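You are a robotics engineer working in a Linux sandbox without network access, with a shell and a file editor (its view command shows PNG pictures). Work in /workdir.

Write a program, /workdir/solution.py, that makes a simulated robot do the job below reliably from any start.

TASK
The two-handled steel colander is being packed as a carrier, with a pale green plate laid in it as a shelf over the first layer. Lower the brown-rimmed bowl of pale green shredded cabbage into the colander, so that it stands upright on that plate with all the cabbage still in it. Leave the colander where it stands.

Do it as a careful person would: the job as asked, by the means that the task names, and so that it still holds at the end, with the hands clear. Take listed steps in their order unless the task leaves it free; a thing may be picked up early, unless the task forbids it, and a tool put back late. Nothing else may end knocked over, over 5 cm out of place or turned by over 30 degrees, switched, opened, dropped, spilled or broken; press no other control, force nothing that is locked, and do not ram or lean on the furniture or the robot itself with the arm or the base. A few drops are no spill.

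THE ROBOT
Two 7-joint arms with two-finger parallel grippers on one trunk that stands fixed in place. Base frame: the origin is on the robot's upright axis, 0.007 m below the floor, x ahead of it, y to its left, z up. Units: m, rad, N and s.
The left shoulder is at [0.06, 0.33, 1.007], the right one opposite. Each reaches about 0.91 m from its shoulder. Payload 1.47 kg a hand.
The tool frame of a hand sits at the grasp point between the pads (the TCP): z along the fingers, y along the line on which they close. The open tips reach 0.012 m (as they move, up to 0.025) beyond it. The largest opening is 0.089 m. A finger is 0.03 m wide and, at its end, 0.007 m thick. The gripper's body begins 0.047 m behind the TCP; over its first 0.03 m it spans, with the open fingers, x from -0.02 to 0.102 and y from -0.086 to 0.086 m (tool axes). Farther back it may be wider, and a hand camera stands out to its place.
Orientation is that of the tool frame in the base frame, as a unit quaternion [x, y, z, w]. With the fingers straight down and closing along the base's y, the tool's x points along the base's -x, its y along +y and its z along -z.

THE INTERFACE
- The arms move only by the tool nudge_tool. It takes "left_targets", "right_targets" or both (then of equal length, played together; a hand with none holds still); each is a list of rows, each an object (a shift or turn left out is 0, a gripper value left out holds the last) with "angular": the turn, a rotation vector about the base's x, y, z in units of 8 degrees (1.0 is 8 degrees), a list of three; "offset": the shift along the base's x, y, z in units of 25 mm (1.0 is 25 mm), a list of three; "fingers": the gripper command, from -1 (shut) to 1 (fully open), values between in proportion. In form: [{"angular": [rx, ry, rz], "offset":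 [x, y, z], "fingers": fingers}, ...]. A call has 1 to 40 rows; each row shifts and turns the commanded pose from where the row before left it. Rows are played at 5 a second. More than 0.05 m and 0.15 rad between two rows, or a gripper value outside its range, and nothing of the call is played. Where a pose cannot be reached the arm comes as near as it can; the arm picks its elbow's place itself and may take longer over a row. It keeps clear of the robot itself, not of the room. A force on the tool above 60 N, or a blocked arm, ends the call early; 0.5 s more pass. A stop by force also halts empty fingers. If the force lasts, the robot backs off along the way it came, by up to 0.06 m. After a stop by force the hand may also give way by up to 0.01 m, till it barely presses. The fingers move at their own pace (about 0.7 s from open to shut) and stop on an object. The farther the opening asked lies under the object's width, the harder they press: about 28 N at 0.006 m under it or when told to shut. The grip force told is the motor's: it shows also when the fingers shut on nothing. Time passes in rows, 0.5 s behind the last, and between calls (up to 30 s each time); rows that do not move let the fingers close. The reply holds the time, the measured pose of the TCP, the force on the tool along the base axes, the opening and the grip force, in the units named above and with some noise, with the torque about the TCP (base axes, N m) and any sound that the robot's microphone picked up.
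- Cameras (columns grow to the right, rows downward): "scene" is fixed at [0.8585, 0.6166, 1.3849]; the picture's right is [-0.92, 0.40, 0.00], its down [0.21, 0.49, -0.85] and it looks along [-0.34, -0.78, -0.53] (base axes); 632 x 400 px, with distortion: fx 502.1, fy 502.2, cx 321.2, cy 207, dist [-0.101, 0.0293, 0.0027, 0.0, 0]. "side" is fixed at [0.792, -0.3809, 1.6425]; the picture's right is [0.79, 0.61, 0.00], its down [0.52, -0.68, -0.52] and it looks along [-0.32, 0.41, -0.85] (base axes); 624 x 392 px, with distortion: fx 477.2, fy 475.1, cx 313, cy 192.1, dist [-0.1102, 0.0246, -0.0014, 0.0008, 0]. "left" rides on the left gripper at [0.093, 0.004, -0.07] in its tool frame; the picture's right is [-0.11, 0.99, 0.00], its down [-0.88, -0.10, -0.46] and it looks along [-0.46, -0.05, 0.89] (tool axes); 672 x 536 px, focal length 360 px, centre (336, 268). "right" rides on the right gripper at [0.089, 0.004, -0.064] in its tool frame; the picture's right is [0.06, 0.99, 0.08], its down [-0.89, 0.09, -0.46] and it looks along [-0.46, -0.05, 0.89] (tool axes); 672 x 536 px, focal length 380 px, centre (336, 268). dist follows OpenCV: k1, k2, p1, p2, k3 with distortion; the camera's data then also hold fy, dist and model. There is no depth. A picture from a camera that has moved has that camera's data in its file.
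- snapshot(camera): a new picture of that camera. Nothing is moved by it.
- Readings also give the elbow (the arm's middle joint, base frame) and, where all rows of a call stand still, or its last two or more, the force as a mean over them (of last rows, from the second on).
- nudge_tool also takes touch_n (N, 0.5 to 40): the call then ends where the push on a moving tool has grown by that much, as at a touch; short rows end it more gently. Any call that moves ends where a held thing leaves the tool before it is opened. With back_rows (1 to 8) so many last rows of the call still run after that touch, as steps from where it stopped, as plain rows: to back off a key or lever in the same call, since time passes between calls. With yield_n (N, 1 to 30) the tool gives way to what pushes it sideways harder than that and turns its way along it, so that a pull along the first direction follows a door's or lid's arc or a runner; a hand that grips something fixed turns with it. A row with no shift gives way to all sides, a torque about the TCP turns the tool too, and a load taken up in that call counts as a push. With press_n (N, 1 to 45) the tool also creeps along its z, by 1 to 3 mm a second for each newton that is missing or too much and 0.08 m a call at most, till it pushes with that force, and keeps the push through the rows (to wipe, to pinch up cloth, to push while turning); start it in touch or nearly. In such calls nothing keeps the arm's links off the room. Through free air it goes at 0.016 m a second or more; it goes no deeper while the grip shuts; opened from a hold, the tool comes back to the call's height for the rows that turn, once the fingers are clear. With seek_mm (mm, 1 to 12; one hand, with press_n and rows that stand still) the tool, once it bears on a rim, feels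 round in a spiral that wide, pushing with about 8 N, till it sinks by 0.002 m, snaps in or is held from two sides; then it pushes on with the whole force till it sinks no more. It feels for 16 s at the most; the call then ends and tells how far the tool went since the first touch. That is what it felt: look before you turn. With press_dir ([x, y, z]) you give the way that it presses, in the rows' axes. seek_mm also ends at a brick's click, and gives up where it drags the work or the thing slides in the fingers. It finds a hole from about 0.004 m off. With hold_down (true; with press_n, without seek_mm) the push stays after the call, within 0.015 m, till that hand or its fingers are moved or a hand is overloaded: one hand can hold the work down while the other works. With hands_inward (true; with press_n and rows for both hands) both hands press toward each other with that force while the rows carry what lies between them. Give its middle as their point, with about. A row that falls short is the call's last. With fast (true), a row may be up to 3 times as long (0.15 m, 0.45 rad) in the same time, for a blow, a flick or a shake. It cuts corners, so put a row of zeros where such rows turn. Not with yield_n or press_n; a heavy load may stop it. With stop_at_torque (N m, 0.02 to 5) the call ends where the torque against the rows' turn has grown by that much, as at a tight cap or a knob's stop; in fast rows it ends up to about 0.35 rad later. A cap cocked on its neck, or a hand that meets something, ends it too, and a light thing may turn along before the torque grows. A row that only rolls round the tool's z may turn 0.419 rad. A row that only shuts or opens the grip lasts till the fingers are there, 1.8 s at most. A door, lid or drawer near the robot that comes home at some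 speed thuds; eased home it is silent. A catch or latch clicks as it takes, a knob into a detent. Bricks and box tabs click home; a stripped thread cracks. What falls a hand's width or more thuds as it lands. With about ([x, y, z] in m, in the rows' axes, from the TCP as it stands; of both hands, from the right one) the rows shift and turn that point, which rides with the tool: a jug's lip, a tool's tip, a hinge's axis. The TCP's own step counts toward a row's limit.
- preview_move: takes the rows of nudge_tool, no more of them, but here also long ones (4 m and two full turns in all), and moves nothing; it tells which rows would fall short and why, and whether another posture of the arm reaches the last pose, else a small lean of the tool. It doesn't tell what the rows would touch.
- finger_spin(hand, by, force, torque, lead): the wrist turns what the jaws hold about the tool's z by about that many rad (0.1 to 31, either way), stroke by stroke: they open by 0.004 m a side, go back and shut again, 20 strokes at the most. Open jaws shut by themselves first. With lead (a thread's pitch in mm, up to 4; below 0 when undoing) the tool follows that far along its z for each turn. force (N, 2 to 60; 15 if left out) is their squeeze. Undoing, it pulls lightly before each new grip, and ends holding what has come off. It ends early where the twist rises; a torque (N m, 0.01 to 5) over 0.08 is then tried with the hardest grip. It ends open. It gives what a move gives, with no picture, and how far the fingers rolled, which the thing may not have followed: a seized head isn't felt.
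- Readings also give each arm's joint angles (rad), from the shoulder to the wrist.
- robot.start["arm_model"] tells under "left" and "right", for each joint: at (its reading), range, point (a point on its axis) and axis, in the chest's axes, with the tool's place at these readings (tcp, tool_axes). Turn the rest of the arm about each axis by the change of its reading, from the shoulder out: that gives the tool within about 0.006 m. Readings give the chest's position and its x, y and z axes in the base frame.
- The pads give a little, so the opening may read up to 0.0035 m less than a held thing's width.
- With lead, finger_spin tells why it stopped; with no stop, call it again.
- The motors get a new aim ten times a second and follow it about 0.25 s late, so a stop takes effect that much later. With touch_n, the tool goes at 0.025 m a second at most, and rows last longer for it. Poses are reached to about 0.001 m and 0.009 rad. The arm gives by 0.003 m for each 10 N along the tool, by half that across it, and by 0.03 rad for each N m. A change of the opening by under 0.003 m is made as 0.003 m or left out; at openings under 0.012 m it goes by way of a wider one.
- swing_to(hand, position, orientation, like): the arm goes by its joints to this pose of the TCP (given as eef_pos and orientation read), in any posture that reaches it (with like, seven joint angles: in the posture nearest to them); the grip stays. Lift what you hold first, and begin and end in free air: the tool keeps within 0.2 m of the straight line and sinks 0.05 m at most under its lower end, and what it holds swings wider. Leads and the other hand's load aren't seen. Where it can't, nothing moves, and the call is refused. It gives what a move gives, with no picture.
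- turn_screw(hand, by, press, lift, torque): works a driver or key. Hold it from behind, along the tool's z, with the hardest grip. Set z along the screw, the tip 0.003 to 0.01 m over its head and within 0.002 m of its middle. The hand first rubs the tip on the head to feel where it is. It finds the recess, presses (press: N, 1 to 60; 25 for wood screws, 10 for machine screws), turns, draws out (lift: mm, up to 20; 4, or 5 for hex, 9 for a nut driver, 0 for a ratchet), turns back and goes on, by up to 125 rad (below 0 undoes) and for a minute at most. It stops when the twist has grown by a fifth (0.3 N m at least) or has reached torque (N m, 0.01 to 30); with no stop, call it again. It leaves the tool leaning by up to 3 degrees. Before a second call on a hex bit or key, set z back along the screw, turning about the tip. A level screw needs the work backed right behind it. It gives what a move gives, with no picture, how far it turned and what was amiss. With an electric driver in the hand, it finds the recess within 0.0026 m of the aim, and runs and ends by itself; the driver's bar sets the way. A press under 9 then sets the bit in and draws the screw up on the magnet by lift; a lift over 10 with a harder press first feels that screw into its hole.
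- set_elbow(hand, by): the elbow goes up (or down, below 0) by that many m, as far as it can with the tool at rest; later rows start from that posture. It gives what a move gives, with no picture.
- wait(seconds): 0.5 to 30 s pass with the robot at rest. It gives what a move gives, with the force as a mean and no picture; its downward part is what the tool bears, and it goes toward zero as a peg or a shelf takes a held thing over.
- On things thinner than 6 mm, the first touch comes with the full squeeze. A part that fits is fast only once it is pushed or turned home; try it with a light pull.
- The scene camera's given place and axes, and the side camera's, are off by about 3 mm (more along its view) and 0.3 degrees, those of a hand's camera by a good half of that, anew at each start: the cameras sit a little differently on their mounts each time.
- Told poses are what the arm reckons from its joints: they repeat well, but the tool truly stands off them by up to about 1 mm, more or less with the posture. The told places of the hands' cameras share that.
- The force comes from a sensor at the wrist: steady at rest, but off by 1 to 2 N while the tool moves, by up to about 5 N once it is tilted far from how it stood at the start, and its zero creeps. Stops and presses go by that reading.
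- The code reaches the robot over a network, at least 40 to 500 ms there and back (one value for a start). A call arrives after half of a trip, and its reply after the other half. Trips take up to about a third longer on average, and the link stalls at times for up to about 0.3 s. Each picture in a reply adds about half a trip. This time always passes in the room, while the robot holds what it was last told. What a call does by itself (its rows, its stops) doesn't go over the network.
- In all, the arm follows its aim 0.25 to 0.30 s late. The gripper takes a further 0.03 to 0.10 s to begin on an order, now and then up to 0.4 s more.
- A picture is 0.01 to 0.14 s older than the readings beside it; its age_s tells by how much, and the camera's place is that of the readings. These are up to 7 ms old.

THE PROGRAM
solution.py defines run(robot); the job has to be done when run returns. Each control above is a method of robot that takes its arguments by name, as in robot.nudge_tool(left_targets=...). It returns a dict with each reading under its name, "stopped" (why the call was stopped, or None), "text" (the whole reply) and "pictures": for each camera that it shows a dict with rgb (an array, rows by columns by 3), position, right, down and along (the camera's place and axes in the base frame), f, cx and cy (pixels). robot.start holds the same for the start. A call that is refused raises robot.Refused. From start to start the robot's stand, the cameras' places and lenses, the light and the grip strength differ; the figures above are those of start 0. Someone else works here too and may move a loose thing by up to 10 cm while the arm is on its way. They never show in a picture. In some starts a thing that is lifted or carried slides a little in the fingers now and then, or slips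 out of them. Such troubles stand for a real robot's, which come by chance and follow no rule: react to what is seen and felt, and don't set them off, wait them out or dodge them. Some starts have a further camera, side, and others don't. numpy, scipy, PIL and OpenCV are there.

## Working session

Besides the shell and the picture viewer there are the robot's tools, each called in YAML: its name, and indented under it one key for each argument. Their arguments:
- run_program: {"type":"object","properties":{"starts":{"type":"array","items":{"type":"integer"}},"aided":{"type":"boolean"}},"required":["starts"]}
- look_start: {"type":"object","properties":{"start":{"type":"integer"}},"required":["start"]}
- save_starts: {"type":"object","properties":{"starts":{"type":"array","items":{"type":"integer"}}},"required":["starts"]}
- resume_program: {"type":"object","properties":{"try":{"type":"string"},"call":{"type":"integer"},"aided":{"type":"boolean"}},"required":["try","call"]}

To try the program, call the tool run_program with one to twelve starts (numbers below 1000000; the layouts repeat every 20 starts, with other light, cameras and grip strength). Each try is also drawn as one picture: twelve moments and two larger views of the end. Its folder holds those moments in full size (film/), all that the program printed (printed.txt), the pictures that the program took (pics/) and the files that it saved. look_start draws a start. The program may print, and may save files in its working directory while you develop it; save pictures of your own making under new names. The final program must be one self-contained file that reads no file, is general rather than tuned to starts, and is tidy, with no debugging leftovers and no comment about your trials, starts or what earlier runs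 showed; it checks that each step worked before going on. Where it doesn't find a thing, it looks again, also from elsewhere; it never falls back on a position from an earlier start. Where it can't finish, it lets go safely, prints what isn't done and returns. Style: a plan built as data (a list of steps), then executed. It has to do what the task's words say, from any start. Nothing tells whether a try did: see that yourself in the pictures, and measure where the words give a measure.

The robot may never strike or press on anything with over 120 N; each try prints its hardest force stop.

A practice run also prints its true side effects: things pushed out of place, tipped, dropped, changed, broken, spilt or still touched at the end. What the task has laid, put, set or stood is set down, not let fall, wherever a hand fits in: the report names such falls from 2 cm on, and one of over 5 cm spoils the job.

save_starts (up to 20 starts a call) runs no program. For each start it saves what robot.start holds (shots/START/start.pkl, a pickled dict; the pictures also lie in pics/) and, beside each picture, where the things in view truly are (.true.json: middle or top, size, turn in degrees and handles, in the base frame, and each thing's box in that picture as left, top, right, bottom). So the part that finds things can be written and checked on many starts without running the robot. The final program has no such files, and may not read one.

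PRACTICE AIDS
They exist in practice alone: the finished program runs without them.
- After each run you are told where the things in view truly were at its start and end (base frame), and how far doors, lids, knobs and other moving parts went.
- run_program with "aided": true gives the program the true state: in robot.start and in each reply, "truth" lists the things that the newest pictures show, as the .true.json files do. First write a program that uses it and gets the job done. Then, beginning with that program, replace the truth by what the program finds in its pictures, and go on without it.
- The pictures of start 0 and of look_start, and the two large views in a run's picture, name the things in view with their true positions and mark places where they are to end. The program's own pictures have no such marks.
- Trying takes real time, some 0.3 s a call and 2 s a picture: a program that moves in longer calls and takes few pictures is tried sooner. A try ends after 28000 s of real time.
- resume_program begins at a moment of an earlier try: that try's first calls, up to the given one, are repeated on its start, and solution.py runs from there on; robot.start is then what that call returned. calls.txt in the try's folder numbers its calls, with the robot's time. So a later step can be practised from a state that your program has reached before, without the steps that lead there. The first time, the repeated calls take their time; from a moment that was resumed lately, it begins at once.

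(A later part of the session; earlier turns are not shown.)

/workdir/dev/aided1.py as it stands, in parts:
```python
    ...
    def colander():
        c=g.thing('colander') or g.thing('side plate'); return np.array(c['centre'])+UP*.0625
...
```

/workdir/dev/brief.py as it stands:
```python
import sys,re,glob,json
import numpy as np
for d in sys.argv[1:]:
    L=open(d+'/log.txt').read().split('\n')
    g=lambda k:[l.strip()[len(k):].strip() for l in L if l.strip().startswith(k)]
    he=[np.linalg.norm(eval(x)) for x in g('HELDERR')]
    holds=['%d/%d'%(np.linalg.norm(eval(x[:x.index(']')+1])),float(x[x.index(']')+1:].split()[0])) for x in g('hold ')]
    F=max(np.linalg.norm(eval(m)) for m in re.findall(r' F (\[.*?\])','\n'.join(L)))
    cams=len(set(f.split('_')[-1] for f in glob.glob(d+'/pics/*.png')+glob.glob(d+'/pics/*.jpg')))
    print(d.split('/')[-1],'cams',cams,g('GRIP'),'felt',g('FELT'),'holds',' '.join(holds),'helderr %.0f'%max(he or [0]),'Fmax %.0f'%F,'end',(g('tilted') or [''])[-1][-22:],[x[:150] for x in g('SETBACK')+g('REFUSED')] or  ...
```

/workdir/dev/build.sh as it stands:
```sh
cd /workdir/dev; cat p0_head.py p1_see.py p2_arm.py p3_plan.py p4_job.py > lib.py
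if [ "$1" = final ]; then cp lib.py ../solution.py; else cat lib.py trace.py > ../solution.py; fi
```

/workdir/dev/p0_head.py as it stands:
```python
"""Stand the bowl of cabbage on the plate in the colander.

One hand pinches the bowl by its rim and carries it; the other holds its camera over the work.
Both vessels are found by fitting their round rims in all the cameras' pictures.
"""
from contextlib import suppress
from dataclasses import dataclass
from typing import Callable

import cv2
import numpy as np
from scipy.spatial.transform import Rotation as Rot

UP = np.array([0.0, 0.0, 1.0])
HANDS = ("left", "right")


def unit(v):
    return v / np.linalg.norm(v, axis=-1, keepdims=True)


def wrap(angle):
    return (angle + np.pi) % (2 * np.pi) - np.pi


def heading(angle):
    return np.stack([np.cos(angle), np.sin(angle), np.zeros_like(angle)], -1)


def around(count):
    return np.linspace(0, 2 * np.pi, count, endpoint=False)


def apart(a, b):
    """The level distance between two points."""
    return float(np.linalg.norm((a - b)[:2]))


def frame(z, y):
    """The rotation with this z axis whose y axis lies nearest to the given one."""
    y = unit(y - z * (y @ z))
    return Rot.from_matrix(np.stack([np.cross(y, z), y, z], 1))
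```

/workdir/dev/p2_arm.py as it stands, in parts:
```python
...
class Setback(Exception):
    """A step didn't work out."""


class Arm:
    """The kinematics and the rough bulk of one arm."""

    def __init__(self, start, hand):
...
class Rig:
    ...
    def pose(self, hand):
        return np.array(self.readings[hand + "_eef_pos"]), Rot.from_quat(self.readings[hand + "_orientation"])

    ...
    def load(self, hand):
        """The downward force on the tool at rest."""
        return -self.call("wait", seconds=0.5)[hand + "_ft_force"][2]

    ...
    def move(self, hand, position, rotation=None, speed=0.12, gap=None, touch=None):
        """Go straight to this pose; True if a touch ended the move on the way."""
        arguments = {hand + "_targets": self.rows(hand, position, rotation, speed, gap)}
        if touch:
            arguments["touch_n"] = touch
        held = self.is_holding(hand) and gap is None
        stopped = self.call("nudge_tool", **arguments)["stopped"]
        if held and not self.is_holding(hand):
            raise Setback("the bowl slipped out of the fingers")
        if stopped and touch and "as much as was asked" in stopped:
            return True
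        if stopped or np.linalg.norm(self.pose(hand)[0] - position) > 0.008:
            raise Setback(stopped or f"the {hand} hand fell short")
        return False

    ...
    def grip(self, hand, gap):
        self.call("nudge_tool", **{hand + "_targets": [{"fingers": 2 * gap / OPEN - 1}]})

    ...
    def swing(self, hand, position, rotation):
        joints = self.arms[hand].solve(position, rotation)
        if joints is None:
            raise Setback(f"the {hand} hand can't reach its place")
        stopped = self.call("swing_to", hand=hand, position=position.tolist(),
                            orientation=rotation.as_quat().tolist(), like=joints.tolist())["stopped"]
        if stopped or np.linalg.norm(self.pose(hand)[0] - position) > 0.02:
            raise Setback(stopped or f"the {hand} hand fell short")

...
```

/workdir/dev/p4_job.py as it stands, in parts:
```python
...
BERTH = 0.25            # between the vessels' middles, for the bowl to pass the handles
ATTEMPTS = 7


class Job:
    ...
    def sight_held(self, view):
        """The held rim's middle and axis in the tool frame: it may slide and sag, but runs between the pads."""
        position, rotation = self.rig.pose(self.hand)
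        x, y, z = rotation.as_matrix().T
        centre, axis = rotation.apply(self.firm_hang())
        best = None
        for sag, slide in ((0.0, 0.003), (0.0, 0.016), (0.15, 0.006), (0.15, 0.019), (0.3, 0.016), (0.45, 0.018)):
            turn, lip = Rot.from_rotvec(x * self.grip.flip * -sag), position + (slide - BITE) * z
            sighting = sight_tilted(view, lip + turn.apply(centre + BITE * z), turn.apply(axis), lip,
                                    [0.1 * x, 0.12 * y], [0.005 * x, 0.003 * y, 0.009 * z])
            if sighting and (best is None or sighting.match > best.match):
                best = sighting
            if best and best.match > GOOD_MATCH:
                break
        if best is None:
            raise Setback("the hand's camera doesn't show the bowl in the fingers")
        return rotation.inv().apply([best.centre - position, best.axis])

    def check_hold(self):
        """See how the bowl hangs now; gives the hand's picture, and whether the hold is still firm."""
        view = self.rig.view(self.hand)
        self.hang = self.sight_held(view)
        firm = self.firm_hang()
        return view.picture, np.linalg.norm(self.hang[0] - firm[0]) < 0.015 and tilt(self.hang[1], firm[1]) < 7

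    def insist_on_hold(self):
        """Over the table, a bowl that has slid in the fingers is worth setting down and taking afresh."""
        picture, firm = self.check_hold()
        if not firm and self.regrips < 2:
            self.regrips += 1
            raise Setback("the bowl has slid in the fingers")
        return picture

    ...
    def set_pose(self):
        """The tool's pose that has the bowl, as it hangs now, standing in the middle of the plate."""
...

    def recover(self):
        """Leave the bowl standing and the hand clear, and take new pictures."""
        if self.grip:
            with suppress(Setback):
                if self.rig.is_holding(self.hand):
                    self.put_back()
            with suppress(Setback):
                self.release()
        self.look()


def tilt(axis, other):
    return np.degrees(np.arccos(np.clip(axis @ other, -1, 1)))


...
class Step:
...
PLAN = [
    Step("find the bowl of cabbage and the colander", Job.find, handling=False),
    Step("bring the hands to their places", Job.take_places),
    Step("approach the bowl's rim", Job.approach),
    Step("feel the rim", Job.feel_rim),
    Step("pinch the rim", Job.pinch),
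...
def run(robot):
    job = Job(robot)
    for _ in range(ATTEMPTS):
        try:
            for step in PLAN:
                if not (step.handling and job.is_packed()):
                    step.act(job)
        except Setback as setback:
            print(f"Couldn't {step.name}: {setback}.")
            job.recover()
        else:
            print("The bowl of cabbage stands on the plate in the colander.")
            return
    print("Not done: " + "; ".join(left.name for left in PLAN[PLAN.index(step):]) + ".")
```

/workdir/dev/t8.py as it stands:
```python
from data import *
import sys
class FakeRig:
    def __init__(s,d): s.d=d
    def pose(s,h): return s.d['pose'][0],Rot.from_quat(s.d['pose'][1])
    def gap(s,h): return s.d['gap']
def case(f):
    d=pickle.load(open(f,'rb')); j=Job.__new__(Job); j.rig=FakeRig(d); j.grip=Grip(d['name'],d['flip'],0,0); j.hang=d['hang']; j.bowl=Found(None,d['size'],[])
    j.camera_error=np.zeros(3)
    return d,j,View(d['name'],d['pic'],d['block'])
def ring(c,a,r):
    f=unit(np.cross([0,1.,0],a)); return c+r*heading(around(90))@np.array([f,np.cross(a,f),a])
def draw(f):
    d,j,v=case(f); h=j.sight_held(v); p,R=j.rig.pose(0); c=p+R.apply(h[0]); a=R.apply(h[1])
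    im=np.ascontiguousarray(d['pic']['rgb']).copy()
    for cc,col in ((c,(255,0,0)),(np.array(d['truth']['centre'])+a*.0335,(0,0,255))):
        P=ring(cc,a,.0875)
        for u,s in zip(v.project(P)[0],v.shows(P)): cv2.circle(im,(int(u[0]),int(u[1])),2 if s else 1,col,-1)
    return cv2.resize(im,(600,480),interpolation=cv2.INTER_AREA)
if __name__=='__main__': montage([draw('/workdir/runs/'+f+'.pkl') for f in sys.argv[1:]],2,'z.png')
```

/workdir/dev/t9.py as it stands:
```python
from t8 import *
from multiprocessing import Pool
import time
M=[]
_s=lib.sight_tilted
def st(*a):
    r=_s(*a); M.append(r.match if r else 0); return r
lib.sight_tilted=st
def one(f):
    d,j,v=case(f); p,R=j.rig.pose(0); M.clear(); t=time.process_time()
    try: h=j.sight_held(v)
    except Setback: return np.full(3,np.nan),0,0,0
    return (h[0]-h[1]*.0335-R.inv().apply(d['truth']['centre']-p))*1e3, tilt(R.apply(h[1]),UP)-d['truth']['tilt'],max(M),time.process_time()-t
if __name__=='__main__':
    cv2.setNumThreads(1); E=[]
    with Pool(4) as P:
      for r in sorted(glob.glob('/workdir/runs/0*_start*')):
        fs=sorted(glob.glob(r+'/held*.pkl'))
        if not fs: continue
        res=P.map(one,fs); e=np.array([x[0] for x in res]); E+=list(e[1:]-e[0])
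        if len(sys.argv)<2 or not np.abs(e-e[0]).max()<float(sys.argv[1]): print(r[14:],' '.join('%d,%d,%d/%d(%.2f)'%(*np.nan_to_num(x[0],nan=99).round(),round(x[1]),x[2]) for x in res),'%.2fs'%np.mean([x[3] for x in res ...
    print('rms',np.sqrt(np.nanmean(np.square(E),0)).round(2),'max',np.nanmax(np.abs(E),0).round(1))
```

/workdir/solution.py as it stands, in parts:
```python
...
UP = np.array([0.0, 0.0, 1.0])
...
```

```bash
cd /workdir && python3 dev/brief.py runs/013_start*
```

```text
013_start14 cams 4 ['right -1 [135. 135.]', 'right -1 [120. 135.]', 'right -1 [120. 135.]', 'right -1 [120. 135.]'] felt ['-0.6 [-2.0, -1.8, 2.3]', '0.5 [0.1, -2.1, 2.1]', '1.6 [-0.3, -1.0, 2.7]'] holds 1/1 2/0 5/0 21/0 1/0 1/1 2/0 1/0 1/1 helderr 4 Fmax 4 end 'tilt 0.3 match 0.77') ['the bowl or the colander is no longer where it was', 'the right hand fell short']
013_start47 cams 4 ['left -1 [120. 135.]', 'right -1 [165. 135.]', 'right -1 [165. 135.]'] felt ['1.8 [-1.9, -0.3, 1.0]', '4.6 [0.1, -3.5, 1.5]'] holds 3/1 2/0 2/0 1/0 2/0 2/0 3/2 helderr 3 Fmax 3 end 'tilt 0.3 match 0.75') ['the bowl or the colander is no longer where it was', 'swing_to was refused: it found no way there; nothing moved']
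013_start6 cams 4 ['left 1 [240. 210.]'] felt ['3.0 [-2.0, 2.1, 0.9]'] holds  helderr 0 Fmax 6 end  
013_start9 cams 4 ['left 1 [195. 195.]', 'left 1 [195. 195.]', 'left 1 [195. 195.]', 'left 1 [195. 195.]', 'left 1 [195. 195.]'] felt ['-1.9 [-2.5, 1.4, 2.1]', '-2.1 [-1.8, 1.7, 2.1]', '-1.6 [-1.9, 1.7, 2.0]', '-2.0 [-2.4, 1.2, 2.1]'] holds 4/0 4/0 18/5 13/1 3/0 26/14 11/0 3/1 5/0 5/0 4/0 5/0 5/1 helderr 5 Fmax 7 end 'tilt 0.2 match 0.75') ['the bowl or the colander is no longer where it was', 'the bowl has slid in the fingers', 'the bowl has slid in the fingers']
```

```bash
cd /workdir && grep -n -B3 -A12 "SETBACK the right hand" runs/013_start14/log.txt | grep -v -E "tilted|HELD" | cut -c1-330; tail -2 runs/013_start6/log.txt | cut -c1-330; echo; grep -B3 -A9 "SETBACK the bowl has slid" runs/013_start9/log.txt | grep -v -E "tilted|HELD" | cut -c1-150; grep -E "see " runs/013_start9/log.txt | cut -c1-150 | sed -n 8,16p
```

```text
104-SHIFTED colander [-0.06  0.07  0.  ]
105-STEP carry the bowl over the colander
106-  nudge r 98.6 [0.3292, 0.0016, 0.9971] F [-0.1, 0.1, -4.0] M0.30 0.0048 26.9 [0.379, -0.069, 0.96] 2 right hand out of reach, approached as far as the arm can: row 7 (row 7: the arm would meet the other arm; short by 0.02 m and 0.017 rad)
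107:SETBACK the right hand fell short
108-  nudge r 100.2 [0.3296, 0.0012, 1.0028] F [-0.1, 0.1, -3.9] M0.30 0.0048 26.7 [0.379, -0.07, 0.966] 2
109-  nudge r 102.0 [0.2288, -0.0407, 1.0036] F [-0.1, -0.2, -3.9] M0.33 0.0048 26.6 [0.272, -0.116, 0.969] 0
110-  nudge r 105.4 [0.2307, -0.041, 0.841] F [-0.1, 0.0, -3.8] M0.34 0.0048 26.9 [0.277, -0.121, 0.796] 2
111-  wait r 106.5 [0.2306, -0.0409, 0.8413] F [0.0, 0.1, -4.0] M0.32 0.0048 27.1 [0.277, -0.121, 0.796] 2
112-  wait r 107.5 [0.2306, -0.0409, 0.8412] F [-0.2, 0.0, -3.8] M0.34 0.0048 26.9 [0.277, -0.121, 0.796] 2
113-  nudge r 109.2 [0.2303, -0.04, 0.8374] F [-0.2, 0.1, -2.7] M0.23 0.0048 26.6 [0.277, -0.121, 0.795] 0 TOUCH
114-  nudge r 110.0 [0.2299, -0.0406, 0.8376] F [0.0, 0.2, -1.3] M0.05 0.0048 26.7 [0.276, -0.121, 0.795] 0
115-  wait r 111.1 [0.2301, -0.0406, 0.8376] F [-0.1, 0.0, -0.8] M0.07 0.0048 26.9 [0.276, -0.121, 0.795] 0
119-    hold [-0.1, -2.5, 21.7] 0.7 False
  wait l 39.1 [0.2083, -0.0688, 0.8256] F [0.2, 0.3, -5.0] M0.48 0.0056 20.2 [0.25, 0.002, 0.8] 1
  nudge l 42.2 [0.2082, -0.0686, 0.8231] F [0.3, 0.2, -4.9] M0.47 0.0056 20.1 [0.25, 0.002, 0.798] 1

    hold [-5.3, 5.0, 16.6] 5.0 False
SETBACK the bowl has slid in the fingers
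  nudge l 123.5 [0.4923, -0.0577, 0.8455] F [-0.6, -0.2, -6.9] M0.49 0.0072 23.1 [0.573, -0.033, 0.802] 7
  wait l 124.8 [0.4922, -0.0576, 0.8453] F [-0.7, 0.0, -7.0] M0.48 0.0072 22.5 [0.573, -0.033, 0.802] 7
  wait l 126.1 [0.4922, -0.0576, 0.8453] F [-0.5, 0.0, -6.7] M0.52 0.0072 23.3 [0.573, -0.033, 0.802] 7
  nudge l 130.3 [0.4918, -0.0578, 0.8233] F [-0.2, 0.0, -4.2] M0.37 0.0051 21.6 [0.576, -0.033, 0.788] 1 TOUCH
  nudge l 131.3 [0.4918, -0.058, 0.8232] F [-0.4, -0.1, -3.3] M0.38 0.0051 22.1 [0.576, -0.033, 0.788] 1
  wait l 132.6 [0.4918, -0.0579, 0.8232] F [-0.5, 0.2, -3.3] M0.40 0.0051 22.0 [0.576, -0.033, 0.788] 1
    hold [-4.8, 1.8, 12.1] 1.7 True
--
    hold [-2.7, 13.1, 23.0] 14.3 False
SETBACK the bowl has slid in the fingers
  nudge l 187.2 [0.4969, -0.0527, 0.8593] F [-0.1, -0.5, -6.6] M0.53 0.0101 23.4 [0.574, -0.032, 0.808] 13
  wait l 188.6 [0.4967, -0.0527, 0.8595] F [0.2, -0.3, -6.5] M0.57 0.0101 22.5 [0.574, -0.032, 0.808] 13
  wait l 189.9 [0.4967, -0.0527, 0.8594] F [-0.1, -0.2, -6.4] M0.56 0.0101 22.8 [0.574, -0.032, 0.808] 13
  nudge l 195.8 [0.4968, -0.0526, 0.8221] F [-0.2, -0.9, -3.2] M0.44 0.0055 23.3 [0.581, -0.03, 0.788] 0 TOUCH
  nudge l 196.8 [0.4966, -0.0527, 0.8219] F [-0.9, -0.4, -1.5] M0.32 0.0055 22.9 [0.581, -0.03, 0.788] 0
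  wait l 198.2 [0.4965, -0.0527, 0.8218] F [-0.2, -0.8, -0.4] M0.34 0.0055 22.3 [0.581, -0.03, 0.788] 1
    hold [-3.5, 2.0, 10.4] 0.3 True
    see cola ([786.4, 55.7, 875.5], 1.001, 'scene 0.52/1.0 right 0.56/1.0 left 0.48/0.9') ERR [3.4, 3.7, -3.0]
    see bowl ([558.0, -49.8, 854.2], 0.962, 'left 0.72/1.0') ERR [-13.0, -11.8, 32.7]
    see bowl ([573.1, -35.1, 816.7], 1.003, 'scene 0.56/1.0 right 0.73/1.0 left 0.74/1.0') ERR [2.1, 2.9, -4.8]
    see bowl ([573.2, -35.9, 816.7], 1.004, 'scene 0.55/1.0 right 0.73/1.0 left 0.72/1.0') ERR [2.2, 2.1, -4.8]
    see cola ([787.3, 56.7, 875.3], 0.999, 'scene 0.51/1.0 right 0.58/1.0 left 0.42/0.9') ERR [4.3, 4.7, -3.2]
    see bowl ([573.7, -35.4, 816.5], 1.005, 'scene 0.56/1.0 right 0.74/1.0 left 0.73/0.6') ERR [2.7, 2.6, -5.0]
    see cola ([786.8, 52.0, 876.5], 0.999, 'scene 0.51/1.0 right 0.58/1.0') ERR [3.8, 0.0, -2.0]
    see cola ([786.8, 54.6, 875.7], 1.001, 'scene 0.51/1.0 right 0.58/1.0 left 0.48/0.6') ERR [3.8, 2.6, -2.8]
    see bowl ([623.4, -30.9, 874.2], 0.991, 'scene 0.53/1.0') ERR [52.4, 7.1, 52.7]
```

```bash
cd /workdir/dev && sed -i 's/E+=list(e\[1:\]-e\[0\])/E+=list(e)/; s/np.abs(e-e\[0\]).max()/np.abs(e).max()/' t9.py && python3 t9.py 5.5; python3 t8.py 012_start65/held01 012_start63/held04
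```

```text
011_start25 -4,3,9/2(0.64) -4,2,8/2(0.65) -1,-4,2/0(0.64) -3,-3,2/0(0.63) -2,-3,1/0(0.61) -3,-3,2/0(0.63) -3,-3,1/0(0.61) -3,-2,1/0(0.60) -4,-3,2/-1(0.60) -4,-2,3/-1(0.61) 0.25s
011_start31 -1,-3,-2/0(0.72) -1,-3,-2/0(0.71) -1,-2,-1/0(0.69) -1,-2,-1/-1(0.73) -1,-2,0/0(0.74) -1,-2,0/-1(0.76) 0,-4,-6/2(0.61) 0.17s
012_start63 -4,2,8/1(0.59) -3,3,8/0(0.57) -4,2,6/-1(0.58) -4,4,8/-1(0.58) -3,-1,3/-1(0.60) 0.51s
012_start65 -6,5,12/3(0.64) 2,-1,1/0(0.64) -1,-2,1/0(0.63) -3,-2,2/0(0.61) -2,-1,2/0(0.63) 0.17s
rms [2.23 1.59 2.67] max [ 6.4  4.6 12.3]
```

View /workdir/dev/z.png

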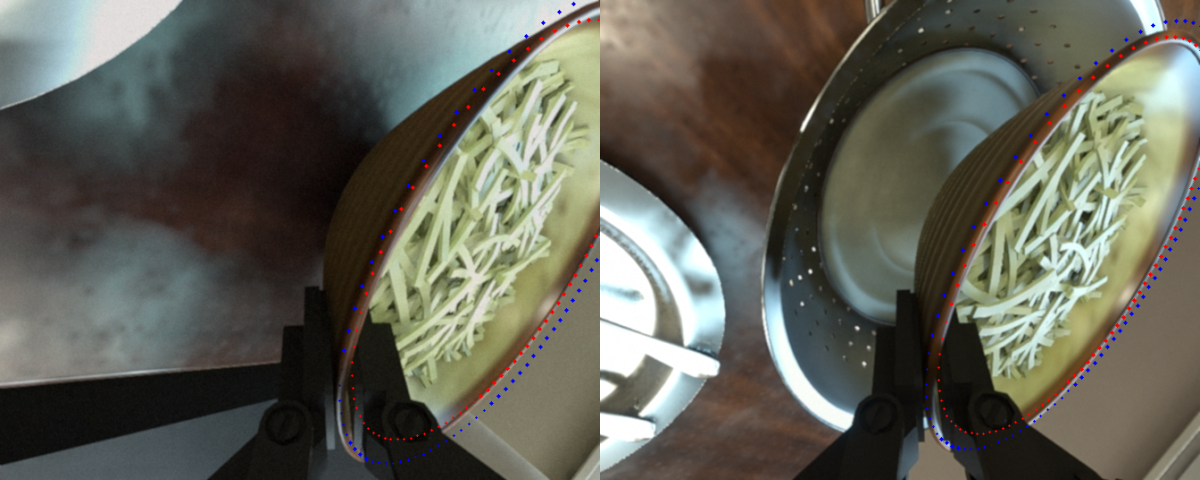

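```bash
cd /workdir/dev && cp p4_job.py p4_b.txt; for w in "0.004 * x, 0.002 * y" "0.003 * x, 0.001 * y"; do python3 - "$w" <<'E'
import sys
s=open('p4_b.txt').read()
open('p4_job.py','w').write(s.replace("0.005 * x, 0.003 * y",sys.argv[1]))
E
sh build.sh; echo "## $w"; python3 t9.py 6; done
```

```text
## 0.004 * x, 0.002 * y
011_start25 -4,3,10/2(0.64) -2,-3,1/0(0.61) -1,-3,3/0(0.64) -3,-2,4/1(0.61) -3,-2,3/1(0.61) -3,-2,4/1(0.62) -4,-1,3/0(0.58) -5,0,4/-1(0.57) -5,-1,4/-1(0.57) -7,1,7/-1(0.60) 0.39s
012_start63 -3,2,8/1(0.59) -3,3,9/-1(0.54) -4,5,9/-1(0.55) -4,5,9/-1(0.55) -3,0,4/-1(0.59) 0.59s
012_start65 -7,4,12/3(0.62) -7,4,12/3(0.62) -2,-1,3/0(0.62) -3,-1,3/0(0.62) -2,0,3/0(0.63) 0.19s
rms [2.37 1.46 3.05] max [ 6.8  5.5 12.2]
## 0.003 * x, 0.001 * y
011_start25 -5,2,9/2(0.62) -4,-1,5/1(0.62) -1,-3,4/0(0.64) -3,-1,5/1(0.62) -4,-1,4/1(0.60) -4,-1,5/1(0.63) -4,2,6/-1(0.55) -3,0,4/0(0.56) -4,-1,5/0(0.55) -5,1,6/-1(0.59) 0.38s
012_start63 -2,3,8/0(0.56) -1,4,8/0(0.52) -4,4,7/-1(0.50) -3,5,8/-1(0.52) -2,1,5/0(0.55) 0.58s
rms [2.19 1.19 3.23] max [5.3 4.8 9.2]
```

```bash
cd /workdir/dev && mv p4_b.txt p4_job.py && python3 - <<'E'
s=open('p2_arm.py').read()
s=s.replace('''    """A step didn't work out."""
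''','''    """A step didn't work out."""


class OutOfReach(Setback):
    """A hand didn't get to where it was sent."""
''')
s=s.replace('''            raise Setback(stopped or f"the {hand} hand fell short")''','''            raise OutOfReach(stopped or f"the {hand} hand fell short")''')
s=s.replace('''raise Setback(f"the {hand} hand can't reach its place")''','''raise OutOfReach(f"the {hand} hand can't reach its place")''')
open('p2_arm.py','w').write(s)
s=open('p4_job.py').read()
s=s.replace("< 0.015 and tilt(self.hang[1], firm[1]) < 7","< 0.013 and tilt(self.hang[1], firm[1]) < 7")
s=s.replace("ATTEMPTS = 7\n","ATTEMPTS = 9\nREGRIPS = 4\n").replace("self.regrips < 2","self.regrips < REGRIPS")
s=s.replace('''    def recover(self):
        """Leave the bowl standing and the hand clear, and take new pictures."""
        if self.grip:
''','''    def recover(self, setback):
        """Leave the bowl standing and the hand clear, and take new pictures."""
        if isinstance(setback, OutOfReach):
            self.unreachable.add(self.grip)
        if self.grip:
''').replace("job.recover()","job.recover(setback)")
open('p4_job.py','w').write(s)
E
cat > inject2.py <<'E'

# ---- development: hand cameras only; the fingers open once at some height over the plate
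_run=run
def run(robot):
    robot.start['pictures'].pop('side',None); robot.start['pictures'].pop('scene',None)
    once=[]
    real=PLAN[7]
    def act(j):
        if once: return real.act(j)
        once.append(1)
        p,R=j.set_pose(); h=0.03 if j.colander.centre[1]<0 else 0.08
        j.rig.move(j.hand,p+h*UP,R,speed=0.05); j.rig.grip(j.hand,0.03); j.rig.load(j.hand)
        j.rig.move(j.hand,j.rig.pose(j.hand)[0]-0.03*R.apply(UP)); j.rig.grip(j.hand,0.0)
        raise Setback('test drop')
    PLAN[7]=Step(real.name,act)
    _run(robot)
E
sh build.sh; cat inject2.py >> ../solution.py
```

```text
(no output)
```

run_program:
  starts: [12,11]
  aided: true

```text
start 12: the program ran to its end; ended at 181 s after 138 calls; force stops 0; side effects: cabbage bowl was let fall 4 cm into its place; picture: runs/014_start12/film.png
truly, at the start (base frame, m): cabbage bowl middle [0.723, 0.146, 0.8], turned -8.0 degrees; side plate middle [0.81, -0.155, 0.828], turned -71.0 degrees
truly, at the end (base frame, m): cabbage bowl middle [0.816, -0.165, 0.858], turned 6.0 degrees; side plate middle [0.811, -0.158, 0.828], turned -70.0 degrees; shredded cabbage middle [0.774, -0.148, 0.856], turned 10.0 degrees; shredded cabbage middle [0.801, -0.126, 0.856], turned 5.0 degrees; shredded cabbage middle [0.782, -0.198, 0.857], turned 8.0 degrees; shredded cabbage middle [0.846, -0.127, 0.857], turned 5.0 degrees; shredded cabbage middle [0.818, -0.168, 0.857], turned 6.0 degrees; shredded cabbage middle [0.81, -0.21, 0.858], turned 8.0 degrees; shredded cabbage middle [0.86, -0.163, 0.858], turned 6.0 degrees; shredded cabbage middle [0.853, -0.2, 0.859], turned 7.0 degrees; colander middle [0.806, -0.157, 0.829], turned -14.0 degrees; serving spoon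 middle [0.902, 0.033, 0.783], turned -6.0 degrees; steel plate middle [0.93, 0.068, 0.781], turned 37.0 degrees; serving spoon middle [0.907, 0.081, 0.783], turned -5.0 degrees; steel plate middle [0.93, 0.068, 0.777], turned 37.0 degrees
Couldn't bring the hands to their places: no grip was found that reaches both the bowl and the colander.
Couldn't bring the hands to their places: no grip was found that reaches both the bowl and the colander.
Couldn't bring the hands to their places: no grip was found that reaches both the bowl and the colander.
Couldn't lower the bowl onto the plate: test drop.
The bowl of cabbage stands on the plate in the colander.

start 11: the program ran to its end; ended at 74 s after 42 calls; force stops 0; side effects: cabbage bowl was dropped, not set down; cabbage bowl was let fall 8 cm into its place; picture: runs/014_start11/film.png
truly, at the start (base frame, m): cabbage bowl middle [0.543, -0.079, 0.798], turned 87.0 degrees; side plate middle [0.826, 0.085, 0.826], turned -96.0 degrees; shredded cabbage middle [0.515, -0.119, 0.797], turned 87.0 degrees; shredded cabbage middle [0.5, -0.09, 0.797], turned 87.0 degrees; shredded cabbage middle [0.567, -0.122, 0.797], turned 87.0 degrees; shredded cabbage middle [0.507, -0.045, 0.797], turned 87.0 degrees; shredded cabbage middle [0.543, -0.08, 0.797], turned 87.0 degrees; shredded cabbage middle [0.585, -0.095, 0.797], turned 87.0 degrees; shredded cabbage middle [0.545, -0.036, 0.797], turned 87.0 degrees; shredded cabbage middle [0.582, -0.049, 0.797], turned 87.0 degrees; serving spoon middle [0.558, 0.124, 0.782], turned 67.0 degrees; steel plate middle [0.579, 0.143, 0.78], turned 109.0 degrees; steel plate middle [0.579, 0.143, 0.776], turned 109.0 degrees; serving spoon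 middle [0.606, 0.103, 0.783], turned 66.0 degrees
truly, at the end (base frame, m): cabbage bowl middle [0.805, 0.074, 0.856], turned 86.0 degrees; side plate middle [0.824, 0.084, 0.826], turned -96.0 degrees; shredded cabbage middle [0.763, 0.065, 0.854], turned 84.0 degrees; shredded cabbage middle [0.779, 0.035, 0.854], turned 88.0 degrees; shredded cabbage middle [0.772, 0.11, 0.854], turned 83.0 degrees; shredded cabbage middle [0.807, 0.074, 0.855], turned 86.0 degrees; shredded cabbage middle [0.83, 0.032, 0.856], turned 88.0 degrees; shredded cabbage middle [0.809, 0.117, 0.855], turned 84.0 degrees; shredded cabbage middle [0.846, 0.058, 0.855], turned 87.0 degrees; shredded cabbage middle [0.845, 0.102, 0.855], turned 85.0 degrees; colander middle [0.821, 0.081, 0.827], turned 112.0 degrees; serving spoon middle [0.606, 0.103, 0.783], turned 66.0 degrees; steel plate middle [0.579, 0.143, 0.78], turned 109.0 degrees; steel plate middle [0.579, 0.143, 0.776], turned 109.0 degrees; serving spoon middle [0.558, 0.124, 0.782], turned 67.0 degrees; rice paper bowl middle [0.694, 0.433, 0.797], turned 97.0 degrees
Couldn't lower the bowl onto the plate: test drop.
The bowl of cabbage stands on the plate in the colander.
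```

```bash
cd /workdir && python3 dev/brief.py runs/014_start*
```

```text
014_start11 cams 4 ['left 1 [195. 195.]'] felt ['4.1 [-0.2, 2.5, 0.5]'] holds 5/1 5/1 4/1 helderr 4 Fmax 5 end 'tilt 0.3 match 0.81') 
014_start12 cams 4 ['left -1 [120. 135.]'] felt ['1.8 [-2.4, 2.3, 1.9]'] holds 4/1 4/1 4/1 helderr 4 Fmax 5 end 'tilt 0.3 match 0.80') ['no grip was found that reaches both the bowl and the colander', 'no grip was found that reaches both the bowl and the colander', 'no grip was found that reaches both the bowl and the colander']
```

```bash
cd /workdir && grep -v -E "tilted|HELD" runs/014_start12/log.txt | sed -E 's/ F \[.*\] 0$//' | cut -c1-260 | sed -n 1,24p; grep preview runs/014_start12/log.txt | cut -c1-200 | sort | uniq -c | sort -rn | head -5
```

```text
STEP find the bowl of cabbage and the colander
    see cola None  
  nudge l 2.4 [0.4401, 0.6791, 1.1052]
  swing l 5.2 [0.5557, 0.2014, 1.1699]
  nudge r 6.1 [0.4061, -0.2221, 1.1055]
  swing r 8.3 [0.4053, -0.0144, 1.1712]
    see cola ([808.4, -159.8, 890.6], 1.0, 'right 0.57/1.0 left 0.58/0.9')  
    see bowl None  
    see bowl ([723.8, 143.4, 832.5], 1.006, 'right 0.67/1.0 left 0.74/0.9') ERR [0.8, -2.6, -1.0]
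STEP bring the hands to their places
  swing l 13.9 [0.4936, 0.2715, 1.2124]
  swing r 16.6 [0.6068, 0.1433, 0.9907]
  preview every row is in reach
    see bowl ([723.0, 145.2, 832.5], 1.005, 'right 0.68/1.0 left 0.76/0.6') ERR [-0.0, -0.8, -1.0]
    see cola None  
  nudge r 19.3 [0.606, 0.1433, 1.066]
  swing l 20.5 [0.4934, 0.2715, 1.2123]
  swing r 21.9 [0.6102, 0.1132, 0.9902]
  preview every row is in reach
    see bowl ([723.5, 145.0, 832.7], 1.005, 'right 0.64/1.0 left 0.73/0.9') ERR [0.5, -1.0, -0.8]
    see cola None  
  nudge r 24.7 [0.6102, 0.113, 1.0663]
  swing l 25.8 [0.4934, 0.2715, 1.2123]
  swing r 29.7 [0.6223, 0.0847, 0.9913]
     14   preview every row is in reach
```

```bash
cd /workdir && wc -l dev/p*.py && cat dev/build.sh && cat dev/p4_job.py
```

```text
   43 dev/p0_head.py
  326 dev/p1_see.py
  198 dev/p2_arm.py
  111 dev/p3_plan.py
  372 dev/p4_job.py
 1050 total
cd /workdir/dev; cat p0_head.py p1_see.py p2_arm.py p3_plan.py p4_job.py > lib.py
if [ "$1" = final ]; then cp lib.py ../solution.py; else cat lib.py trace.py > ../solution.py; fi

# ---------------------------------------------------------------- the job

TIP = 0.0245            # the shut fingertips beyond the TCP
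STRADDLE = 0.02         # the opening for going over the rim
LOOSE = 0.016           # the opening for letting go between the bowl and the colander
BERTH = 0.25            # between the vessels' middles, for the bowl to pass the handles
ATTEMPTS = 9
REGRIPS = 4


class Job:
    """The steps, and what they have found out so far. A step that fails raises Setback."""

    def __init__(self, robot):
        self.rig = Rig(robot)
        self.views = [self.rig.view(*item) for item in robot.start["pictures"].items()]
        self.bowl = self.colander = self.grip = None
        self.unreachable = set()
        self.regrips = 0
        self.pick = None        # the tool's pose where the bowl stood
        self.empty_load = 0.0
        self.hang = None        # the middle and the axis of the held rim, in the tool frame

    @property
    def hand(self):
        return self.grip.hand

    # -- looking

    def look(self):
        self.views = [self.rig.view(camera) for camera in self.rig.cameras]

    def recognise(self):
        """Find both vessels in the latest views, with the bowl on the table or in the colander."""
        colander = locate(self.views, COLANDER)
        if colander is None:
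            return False
        bowl = locate(self.views, BOWL, Found(colander.centre, 1.0, []))
        if bowl is None or not is_inside(bowl, colander):
            bowl = locate(self.views, BOWL)
            if bowl is None or abs(colander.centre[2] - bowl.centre[2] - COLANDER.height + BOWL.height) > 0.03:
                return False
        self.bowl, self.colander = bowl, colander
        return True

    def refind(self):
        """Look at both vessels afresh, and tell how far the bowl is from where it was thought to be."""
        self.look()
        bowl = locate(self.views, BOWL, self.bowl)
        colander = locate(self.views, COLANDER, self.colander)
        if bowl is None or colander is None:
            raise Setback(f"the {(COLANDER if bowl else BOWL).name} is out of sight")
        moved = apart(bowl.centre, self.bowl.centre)
        if max(moved, apart(colander.centre, self.colander.centre)) > 0.035:
            raise Setback("the bowl or the colander is no longer where it was")
        self.bowl, self.colander = bowl, colander
        return moved

    def held_rim(self):
        position, rotation = self.rig.pose(self.hand)
        return position + rotation.apply(self.hang[0]), rotation.apply(self.hang[1])

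    def firm_hang(self):
        position, rotation = pinch_pose(np.zeros(3), 0.0, self.grip.flip, self.bowl.size)
        return rotation.inv().apply([-position, UP])

    def sight_held(self, view):
        """The held rim's middle and axis in the tool frame: it may slide and sag, but runs between the pads."""
        position, rotation = self.rig.pose(self.hand)
        x, y, z = rotation.as_matrix().T
        centre, axis = rotation.apply(self.firm_hang())
        best = None
        for sag, slide in ((0.0, 0.003), (0.0, 0.016), (0.15, 0.006), (0.15, 0.019), (0.3, 0.016), (0.45, 0.018)):
            turn, lip = Rot.from_rotvec(x * self.grip.flip * -sag), position + (slide - BITE) * z
            sighting = sight_tilted(view, lip + turn.apply(centre + BITE * z), turn.apply(axis), lip,
                                    [0.1 * x, 0.12 * y], [0.005 * x, 0.003 * y, 0.009 * z])
            if sighting and (best is None or sighting.match > best.match):
                best = sighting
            if best and best.match > GOOD_MATCH:
                break
        if best is None:
            raise Setback("the hand's camera doesn't show the bowl in the fingers")
        return rotation.inv().apply([best.centre - position, best.axis])

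    def check_hold(self):
        """See how the bowl hangs now; gives the hand's picture, and whether the hold is still firm."""
        view = self.rig.view(self.hand)
        self.hang = self.sight_held(view)
        firm = self.firm_hang()
        return view.picture, np.linalg.norm(self.hang[0] - firm[0]) < 0.013 and tilt(self.hang[1], firm[1]) < 7

    def insist_on_hold(self):
        """Over the table, a bowl that has slid in the fingers is worth setting down and taking afresh."""
        picture, firm = self.check_hold()
        if not firm and self.regrips < REGRIPS:
            self.regrips += 1
            raise Setback("the bowl has slid in the fingers")
        return picture

    def refind_colander(self, picture):
        """With the bowl in hand: see the colander afresh, and tell how far off it was thought to be."""
        carried = self.held_rim()[0]
        views = [self.rig.view(self.hand, picture, carried), self.rig.view(self.grip.other, None, carried)]
        found = locate(views, COLANDER, self.colander)
        if found is None or apart(found.centre, self.colander.centre) > 0.008:
            views += [self.rig.view(camera, None, carried) for camera in self.rig.cameras if camera not in HANDS]
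            found = locate(views, COLANDER, self.colander)
        if found is None:
            raise Setback("the colander is out of sight")
        moved = apart(found.centre, self.colander.centre)
        if moved < 0.008:
            found.centre = (found.centre + self.colander.centre) / 2
        self.colander = found
        return moved

    # -- the steps

    def find(self):
        """Find the two vessels; failing that, look with the hands' cameras from other places."""
        if self.recognise():
            return
        height = TABLE_HEIGHTS[-1]
        for x, y in ((0.55, 0.05), (0.8, 0.1), (0.35, 0.1), (0.6, 0.35)):
            for hand, other, side in (("left", "right", 1), ("right", "left", -1)):
                self.rig.rise(hand, height + TRAVEL)
                self.watch_from(hand, [np.array([x, side * y, height + 0.05])], self.rig.bulk(other))
            self.look()
            if self.recognise():
                return
        raise Setback("the bowl of cabbage and the colander weren't both found standing")

    def watch_from(self, hand, places, busy):
        for pose in rank_lookouts(self.rig, hand, places, busy)[:5]:
            with suppress(Setback):
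                self.rig.swing(hand, *pose)
                if self.rig.gap(hand) < OPEN - 0.01:
                    self.rig.grip(hand, OPEN)
                return

    def take_places(self):
        """Choose a grip; one hand goes to its lookout, the other over the bowl."""
        rig, bowl, colander = self.rig, self.bowl.centre, self.colander.centre
        grips = rank_grips(rig.arms, bowl, colander, handle_bearing(self.colander))
        for grip in [grip for grip in grips if grip not in self.unreachable][:4]:
            self.grip, arm = grip, rig.arms[grip.hand]
            poses = route(grip, bowl, colander)
            for hand in HANDS:
                rig.rise(hand, bowl[2] - BOWL.height + TRAVEL)
            self.watch_from(grip.other, [bowl, colander], np.vstack([arm.bulk(arm.solve(*pose)) for pose in poses]))
            with suppress(Setback):
                rig.swing(grip.hand, *pinch_pose(bowl + 0.035 * heading(grip.pick_side) + HOVER * UP,
                                                 grip.pick_side, grip.flip))
                if rig.can_follow(grip.hand, poses):
                    self.refind()
                    return
            self.unreachable.add(grip)
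        raise Setback("no grip was found that reaches both the bowl and the colander")

    def rim_pose(self):
        """The tool's pose for the pinch, and the direction of its fingers."""
        position, rotation = pinch_pose(self.bowl.centre, self.grip.pick_side, self.grip.flip, self.bowl.size)
        return position, rotation, rotation.apply(UP)

    def approach(self):
        """Point the shut fingers at the rim from close by, till a new look confirms the aim."""
        for _ in range(3):
            position, rotation, along = self.rim_pose()
            self.rig.move(self.hand, position - along * (BITE + TIP + 0.025), rotation, gap=0.0)
            if self.refind() < 0.006:
                return
        raise Setback("the looks at the bowl don't agree")

    def feel_rim(self):
        """Touch the rim's edge with the fingertips, which settles how deep the pinch goes."""
        position, rotation, along = self.rim_pose()
        expected = position - along * (BITE + TIP)
        if self.rig.move(self.hand, expected - 0.008 * along, rotation, speed=0.025, touch=3):
            self.rig.move(self.hand, self.rig.pose(self.hand)[0] - 0.004 * along, rotation, speed=0.02)
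        touched = self.rig.feel(self.hand, expected + 0.009 * along, speed=0.006, touch=1.5)
        beyond = (self.rig.pose(self.hand)[0] - expected) @ along
        if not touched or beyond < -0.01:
            raise Setback("the rim wasn't felt where it was seen")
        self.pick = position + along * beyond, rotation

    def pinch(self):
        """Slide the inner finger down the bare wall, behind the cabbage, and shut."""
        rig, hand, (position, rotation) = self.rig, self.hand, self.pick
        along, aside = rotation.apply([UP, [0, 0.002 * self.grip.flip, 0]])
        rig.move(hand, position + aside - along * (BITE + TIP + 0.005), rotation, speed=0.02)
        rig.grip(hand, STRADDLE)
        self.empty_load = rig.load(hand)
        rig.feel(hand, position + aside, speed=0.02, touch=4)
        if (position - rig.pose(hand)[0]) @ along > 0.004:
            raise Setback("something stopped the fingers on the way over the rim")
        self.hang = self.firm_hang()
        rig.move(hand, position, rotation, gap=0.0)
        rig.load(hand)
        if not rig.is_holding(hand) or rig.gap(hand) > 0.009:
            raise Setback(f"the fingers shut to {rig.gap(hand):.4f} m, which isn't the wall alone")

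    def lift(self):
        """Take the bowl's weight, draw it out from under any handle, and raise it over the colander's rim."""
        rig, hand = self.rig, self.hand
        position = self.pick[0] + 0.015 * UP
        rig.move(hand, position, speed=0.02)
        if rig.load(hand) - self.empty_load < 0.8 or not rig.is_holding(hand):
            raise Setback("the hand doesn't bear the bowl's weight")
        self.insist_on_hold()
        away = (self.bowl.centre - self.colander.centre) * [1, 1, 0]
        if np.linalg.norm(away) < BERTH:
            position = position + unit(away) * BERTH - away
            rig.move(hand, position, speed=0.04)
        rig.move(hand, np.r_[position[:2], self.carry_height()], speed=0.04)
        self.refind_colander(self.insist_on_hold())

    def underside(self):
        """How far the held bowl reaches below the tool."""
        centre, axis = self.held_rim()
        lean = np.hypot(*axis[:2])
        depth = max(BOWL.height * axis[2] + 0.45 * BOWL.radius * lean, BOWL.radius * lean)
        return self.rig.pose(self.hand)[0][2] - centre[2] + depth * self.bowl.size

    def carry_height(self):
        return self.colander.centre[2] + CARRY + self.underside()

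    def set_pose(self):
        """The tool's pose that has the bowl, as it hangs now, standing in the middle of the plate."""
        outward = heading(self.grip.set_side)
        hinge = np.cross(outward, UP)
        rotation = pinch_pose(np.zeros(3), self.grip.set_side, self.grip.flip)[1]
        droop = np.cross(UP, rotation.apply(self.hang[1]))
        rotation = Rot.from_rotvec(hinge * np.clip(SET_TILT - droop @ hinge, -0.04, SET_TILT + 0.02)
                                   - outward * np.clip(droop @ outward, -0.15, 0.15)) * rotation
        centre, axis = rotation.apply(self.hang)
        waist = centre - axis * BOWL.height / 2
        position = self.colander.centre - 0.005 * outward - UP * BOWL.height / 2 - waist
        return position + UP * 0.45 * BOWL.radius * np.hypot(*axis[:2]), rotation

    def carry(self):
        """Bring the bowl over the plate, till a new look confirms that it is there."""
        for _ in range(4):
            position, rotation = self.set_pose()
            if self.rig.pose(self.hand)[0][2] < self.carry_height() - 0.01:
                self.rig.rise(self.hand, self.carry_height())
            self.rig.move(self.hand, np.r_[position[:2], self.carry_height()], rotation, speed=0.1)
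            if self.refind_colander(self.check_hold()[0]) < 0.008:
                return
        raise Setback("the looks at the colander don't agree")

    def lower(self):
        """Go down into the colander, centre the bowl anew and stand it on the plate."""
        position, rotation = self.set_pose()
        self.rig.move(self.hand, position + 0.03 * UP, rotation, speed=0.05)
        self.check_hold()
        position, rotation = self.set_pose()
        self.rig.move(self.hand, position + 0.01 * UP, rotation, speed=0.025, touch=4)
        self.stand(self.colander.centre[2])

    def stand(self, level):
        """Creep down till the bowl is borne from below and stands flat, with its rim at about this level."""
        rig, hand = self.rig, self.hand
        lowest = np.r_[rig.pose(hand)[0][:2], level - 0.014]
        hanging = rig.load(hand)
        for _ in range(10):
            touched = rig.move(hand, lowest, speed=0.008, touch=3)
            if touched:
                rig.move(hand, rig.pose(hand)[0] - 0.001 * UP)
            load = rig.load(hand)
            if load < max(hanging - 1.0, self.empty_load + 0.5):
                self.check_hold()
                centre, axis = self.held_rim()
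                if tilt(axis, UP) < 7 and centre[2] < level + 0.017:
                    return
            if not touched or load < self.empty_load - 3:
                break
        raise Setback("the bowl doesn't come to stand flat")

    def release(self):
        """Open the fingers a little, draw them off along the wall and lift the hand clear."""
        rig, hand = self.rig, self.hand
        if rig.is_holding(hand):
            rig.grip(hand, LOOSE)
        position, rotation = rig.pose(hand)
        if position[2] < self.colander.centre[2] + 0.04:
            outward = unit(rotation.apply(-UP) * [1, 1, 0])
            rig.move(hand, position + 0.045 * (outward * np.sin(BOWL.slope) + UP * np.cos(BOWL.slope)), speed=0.025)
        rig.rise(hand, self.colander.centre[2] + 0.14)

    def verify(self):
        """See that the bowl stands upright in the colander with the cabbage in it."""
        self.look()
        if not self.recognise() or not self.is_packed():
            raise Setback("the bowl isn't seen in the colander")
        best = min(self.bowl.sightings, key=lambda s: s.view.pixel_size(s.centre) / s.shown ** 2)
        sighting = sight_tilted(best.view, best.centre, UP, best.centre, 0.17 * np.eye(3)[:2], 0.006 * np.eye(3))
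        if sighting is None or tilt(sighting.axis, UP) > 8:
            raise Setback("the bowl isn't seen standing upright on the plate")

    def is_packed(self):
        return self.bowl is not None and is_inside(self.bowl, self.colander)

    # -- after a setback

    def put_back(self):
        """Stand the held bowl on the table where it was taken from."""
        rig, hand, (position, rotation) = self.rig, self.hand, self.pick
        if apart(rig.pose(hand)[0], position) > 0.05:
            rig.rise(hand, self.carry_height())
            rig.move(hand, np.r_[position[:2], rig.pose(hand)[0][2]], rotation, speed=0.1)
        low = self.bowl.centre[2] - BOWL.height + self.underside() + 0.015
        if rig.pose(hand)[0][2] > low + 0.01:
            rig.move(hand, np.r_[position[:2], low], rotation, speed=0.06)
        if rig.load(hand) - self.empty_load > 0.8:
            self.stand(self.bowl.centre[2])

    def recover(self, setback):
        """Leave the bowl standing and the hand clear, and take new pictures."""
        if isinstance(setback, OutOfReach):
            self.unreachable.add(self.grip)
        if self.grip:
            with suppress(Setback):
                if self.rig.is_holding(self.hand):
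                    self.put_back()
            with suppress(Setback):
                self.release()
        self.look()


def tilt(axis, other):
    return np.degrees(np.arccos(np.clip(axis @ other, -1, 1)))


def is_inside(bowl, colander):
    return apart(bowl.centre, colander.centre) < 0.035 and abs(bowl.centre[2] - colander.centre[2]) < 0.02


@dataclass(frozen=True)
class Step:
    name: str
    act: Callable
    handling: bool = True       # left out once the bowl is seen standing in the colander


PLAN = [
    Step("find the bowl of cabbage and the colander", Job.find, handling=False),
    Step("bring the hands to their places", Job.take_places),
    Step("approach the bowl's rim", Job.approach),
    Step("feel the rim", Job.feel_rim),
    Step("pinch the rim", Job.pinch),
    Step("lift the bowl", Job.lift),
    Step("carry the bowl over the colander", Job.carry),
    Step("lower the bowl onto the plate", Job.lower),
    Step("let go and clear the hand", Job.release),
    Step("check the result", Job.verify, handling=False),
]


def run(robot):
    job = Job(robot)
    for _ in range(ATTEMPTS):
        try:
            for step in PLAN:
                if not (step.handling and job.is_packed()):
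                    step.act(job)
        except Setback as setback:
            print(f"Couldn't {step.name}: {setback}.")
            job.recover(setback)
        else:
            print("The bowl of cabbage stands on the plate in the colander.")
            return
    print("Not done: " + "; ".join(left.name for left in PLAN[PLAN.index(step):]) + ".")
```

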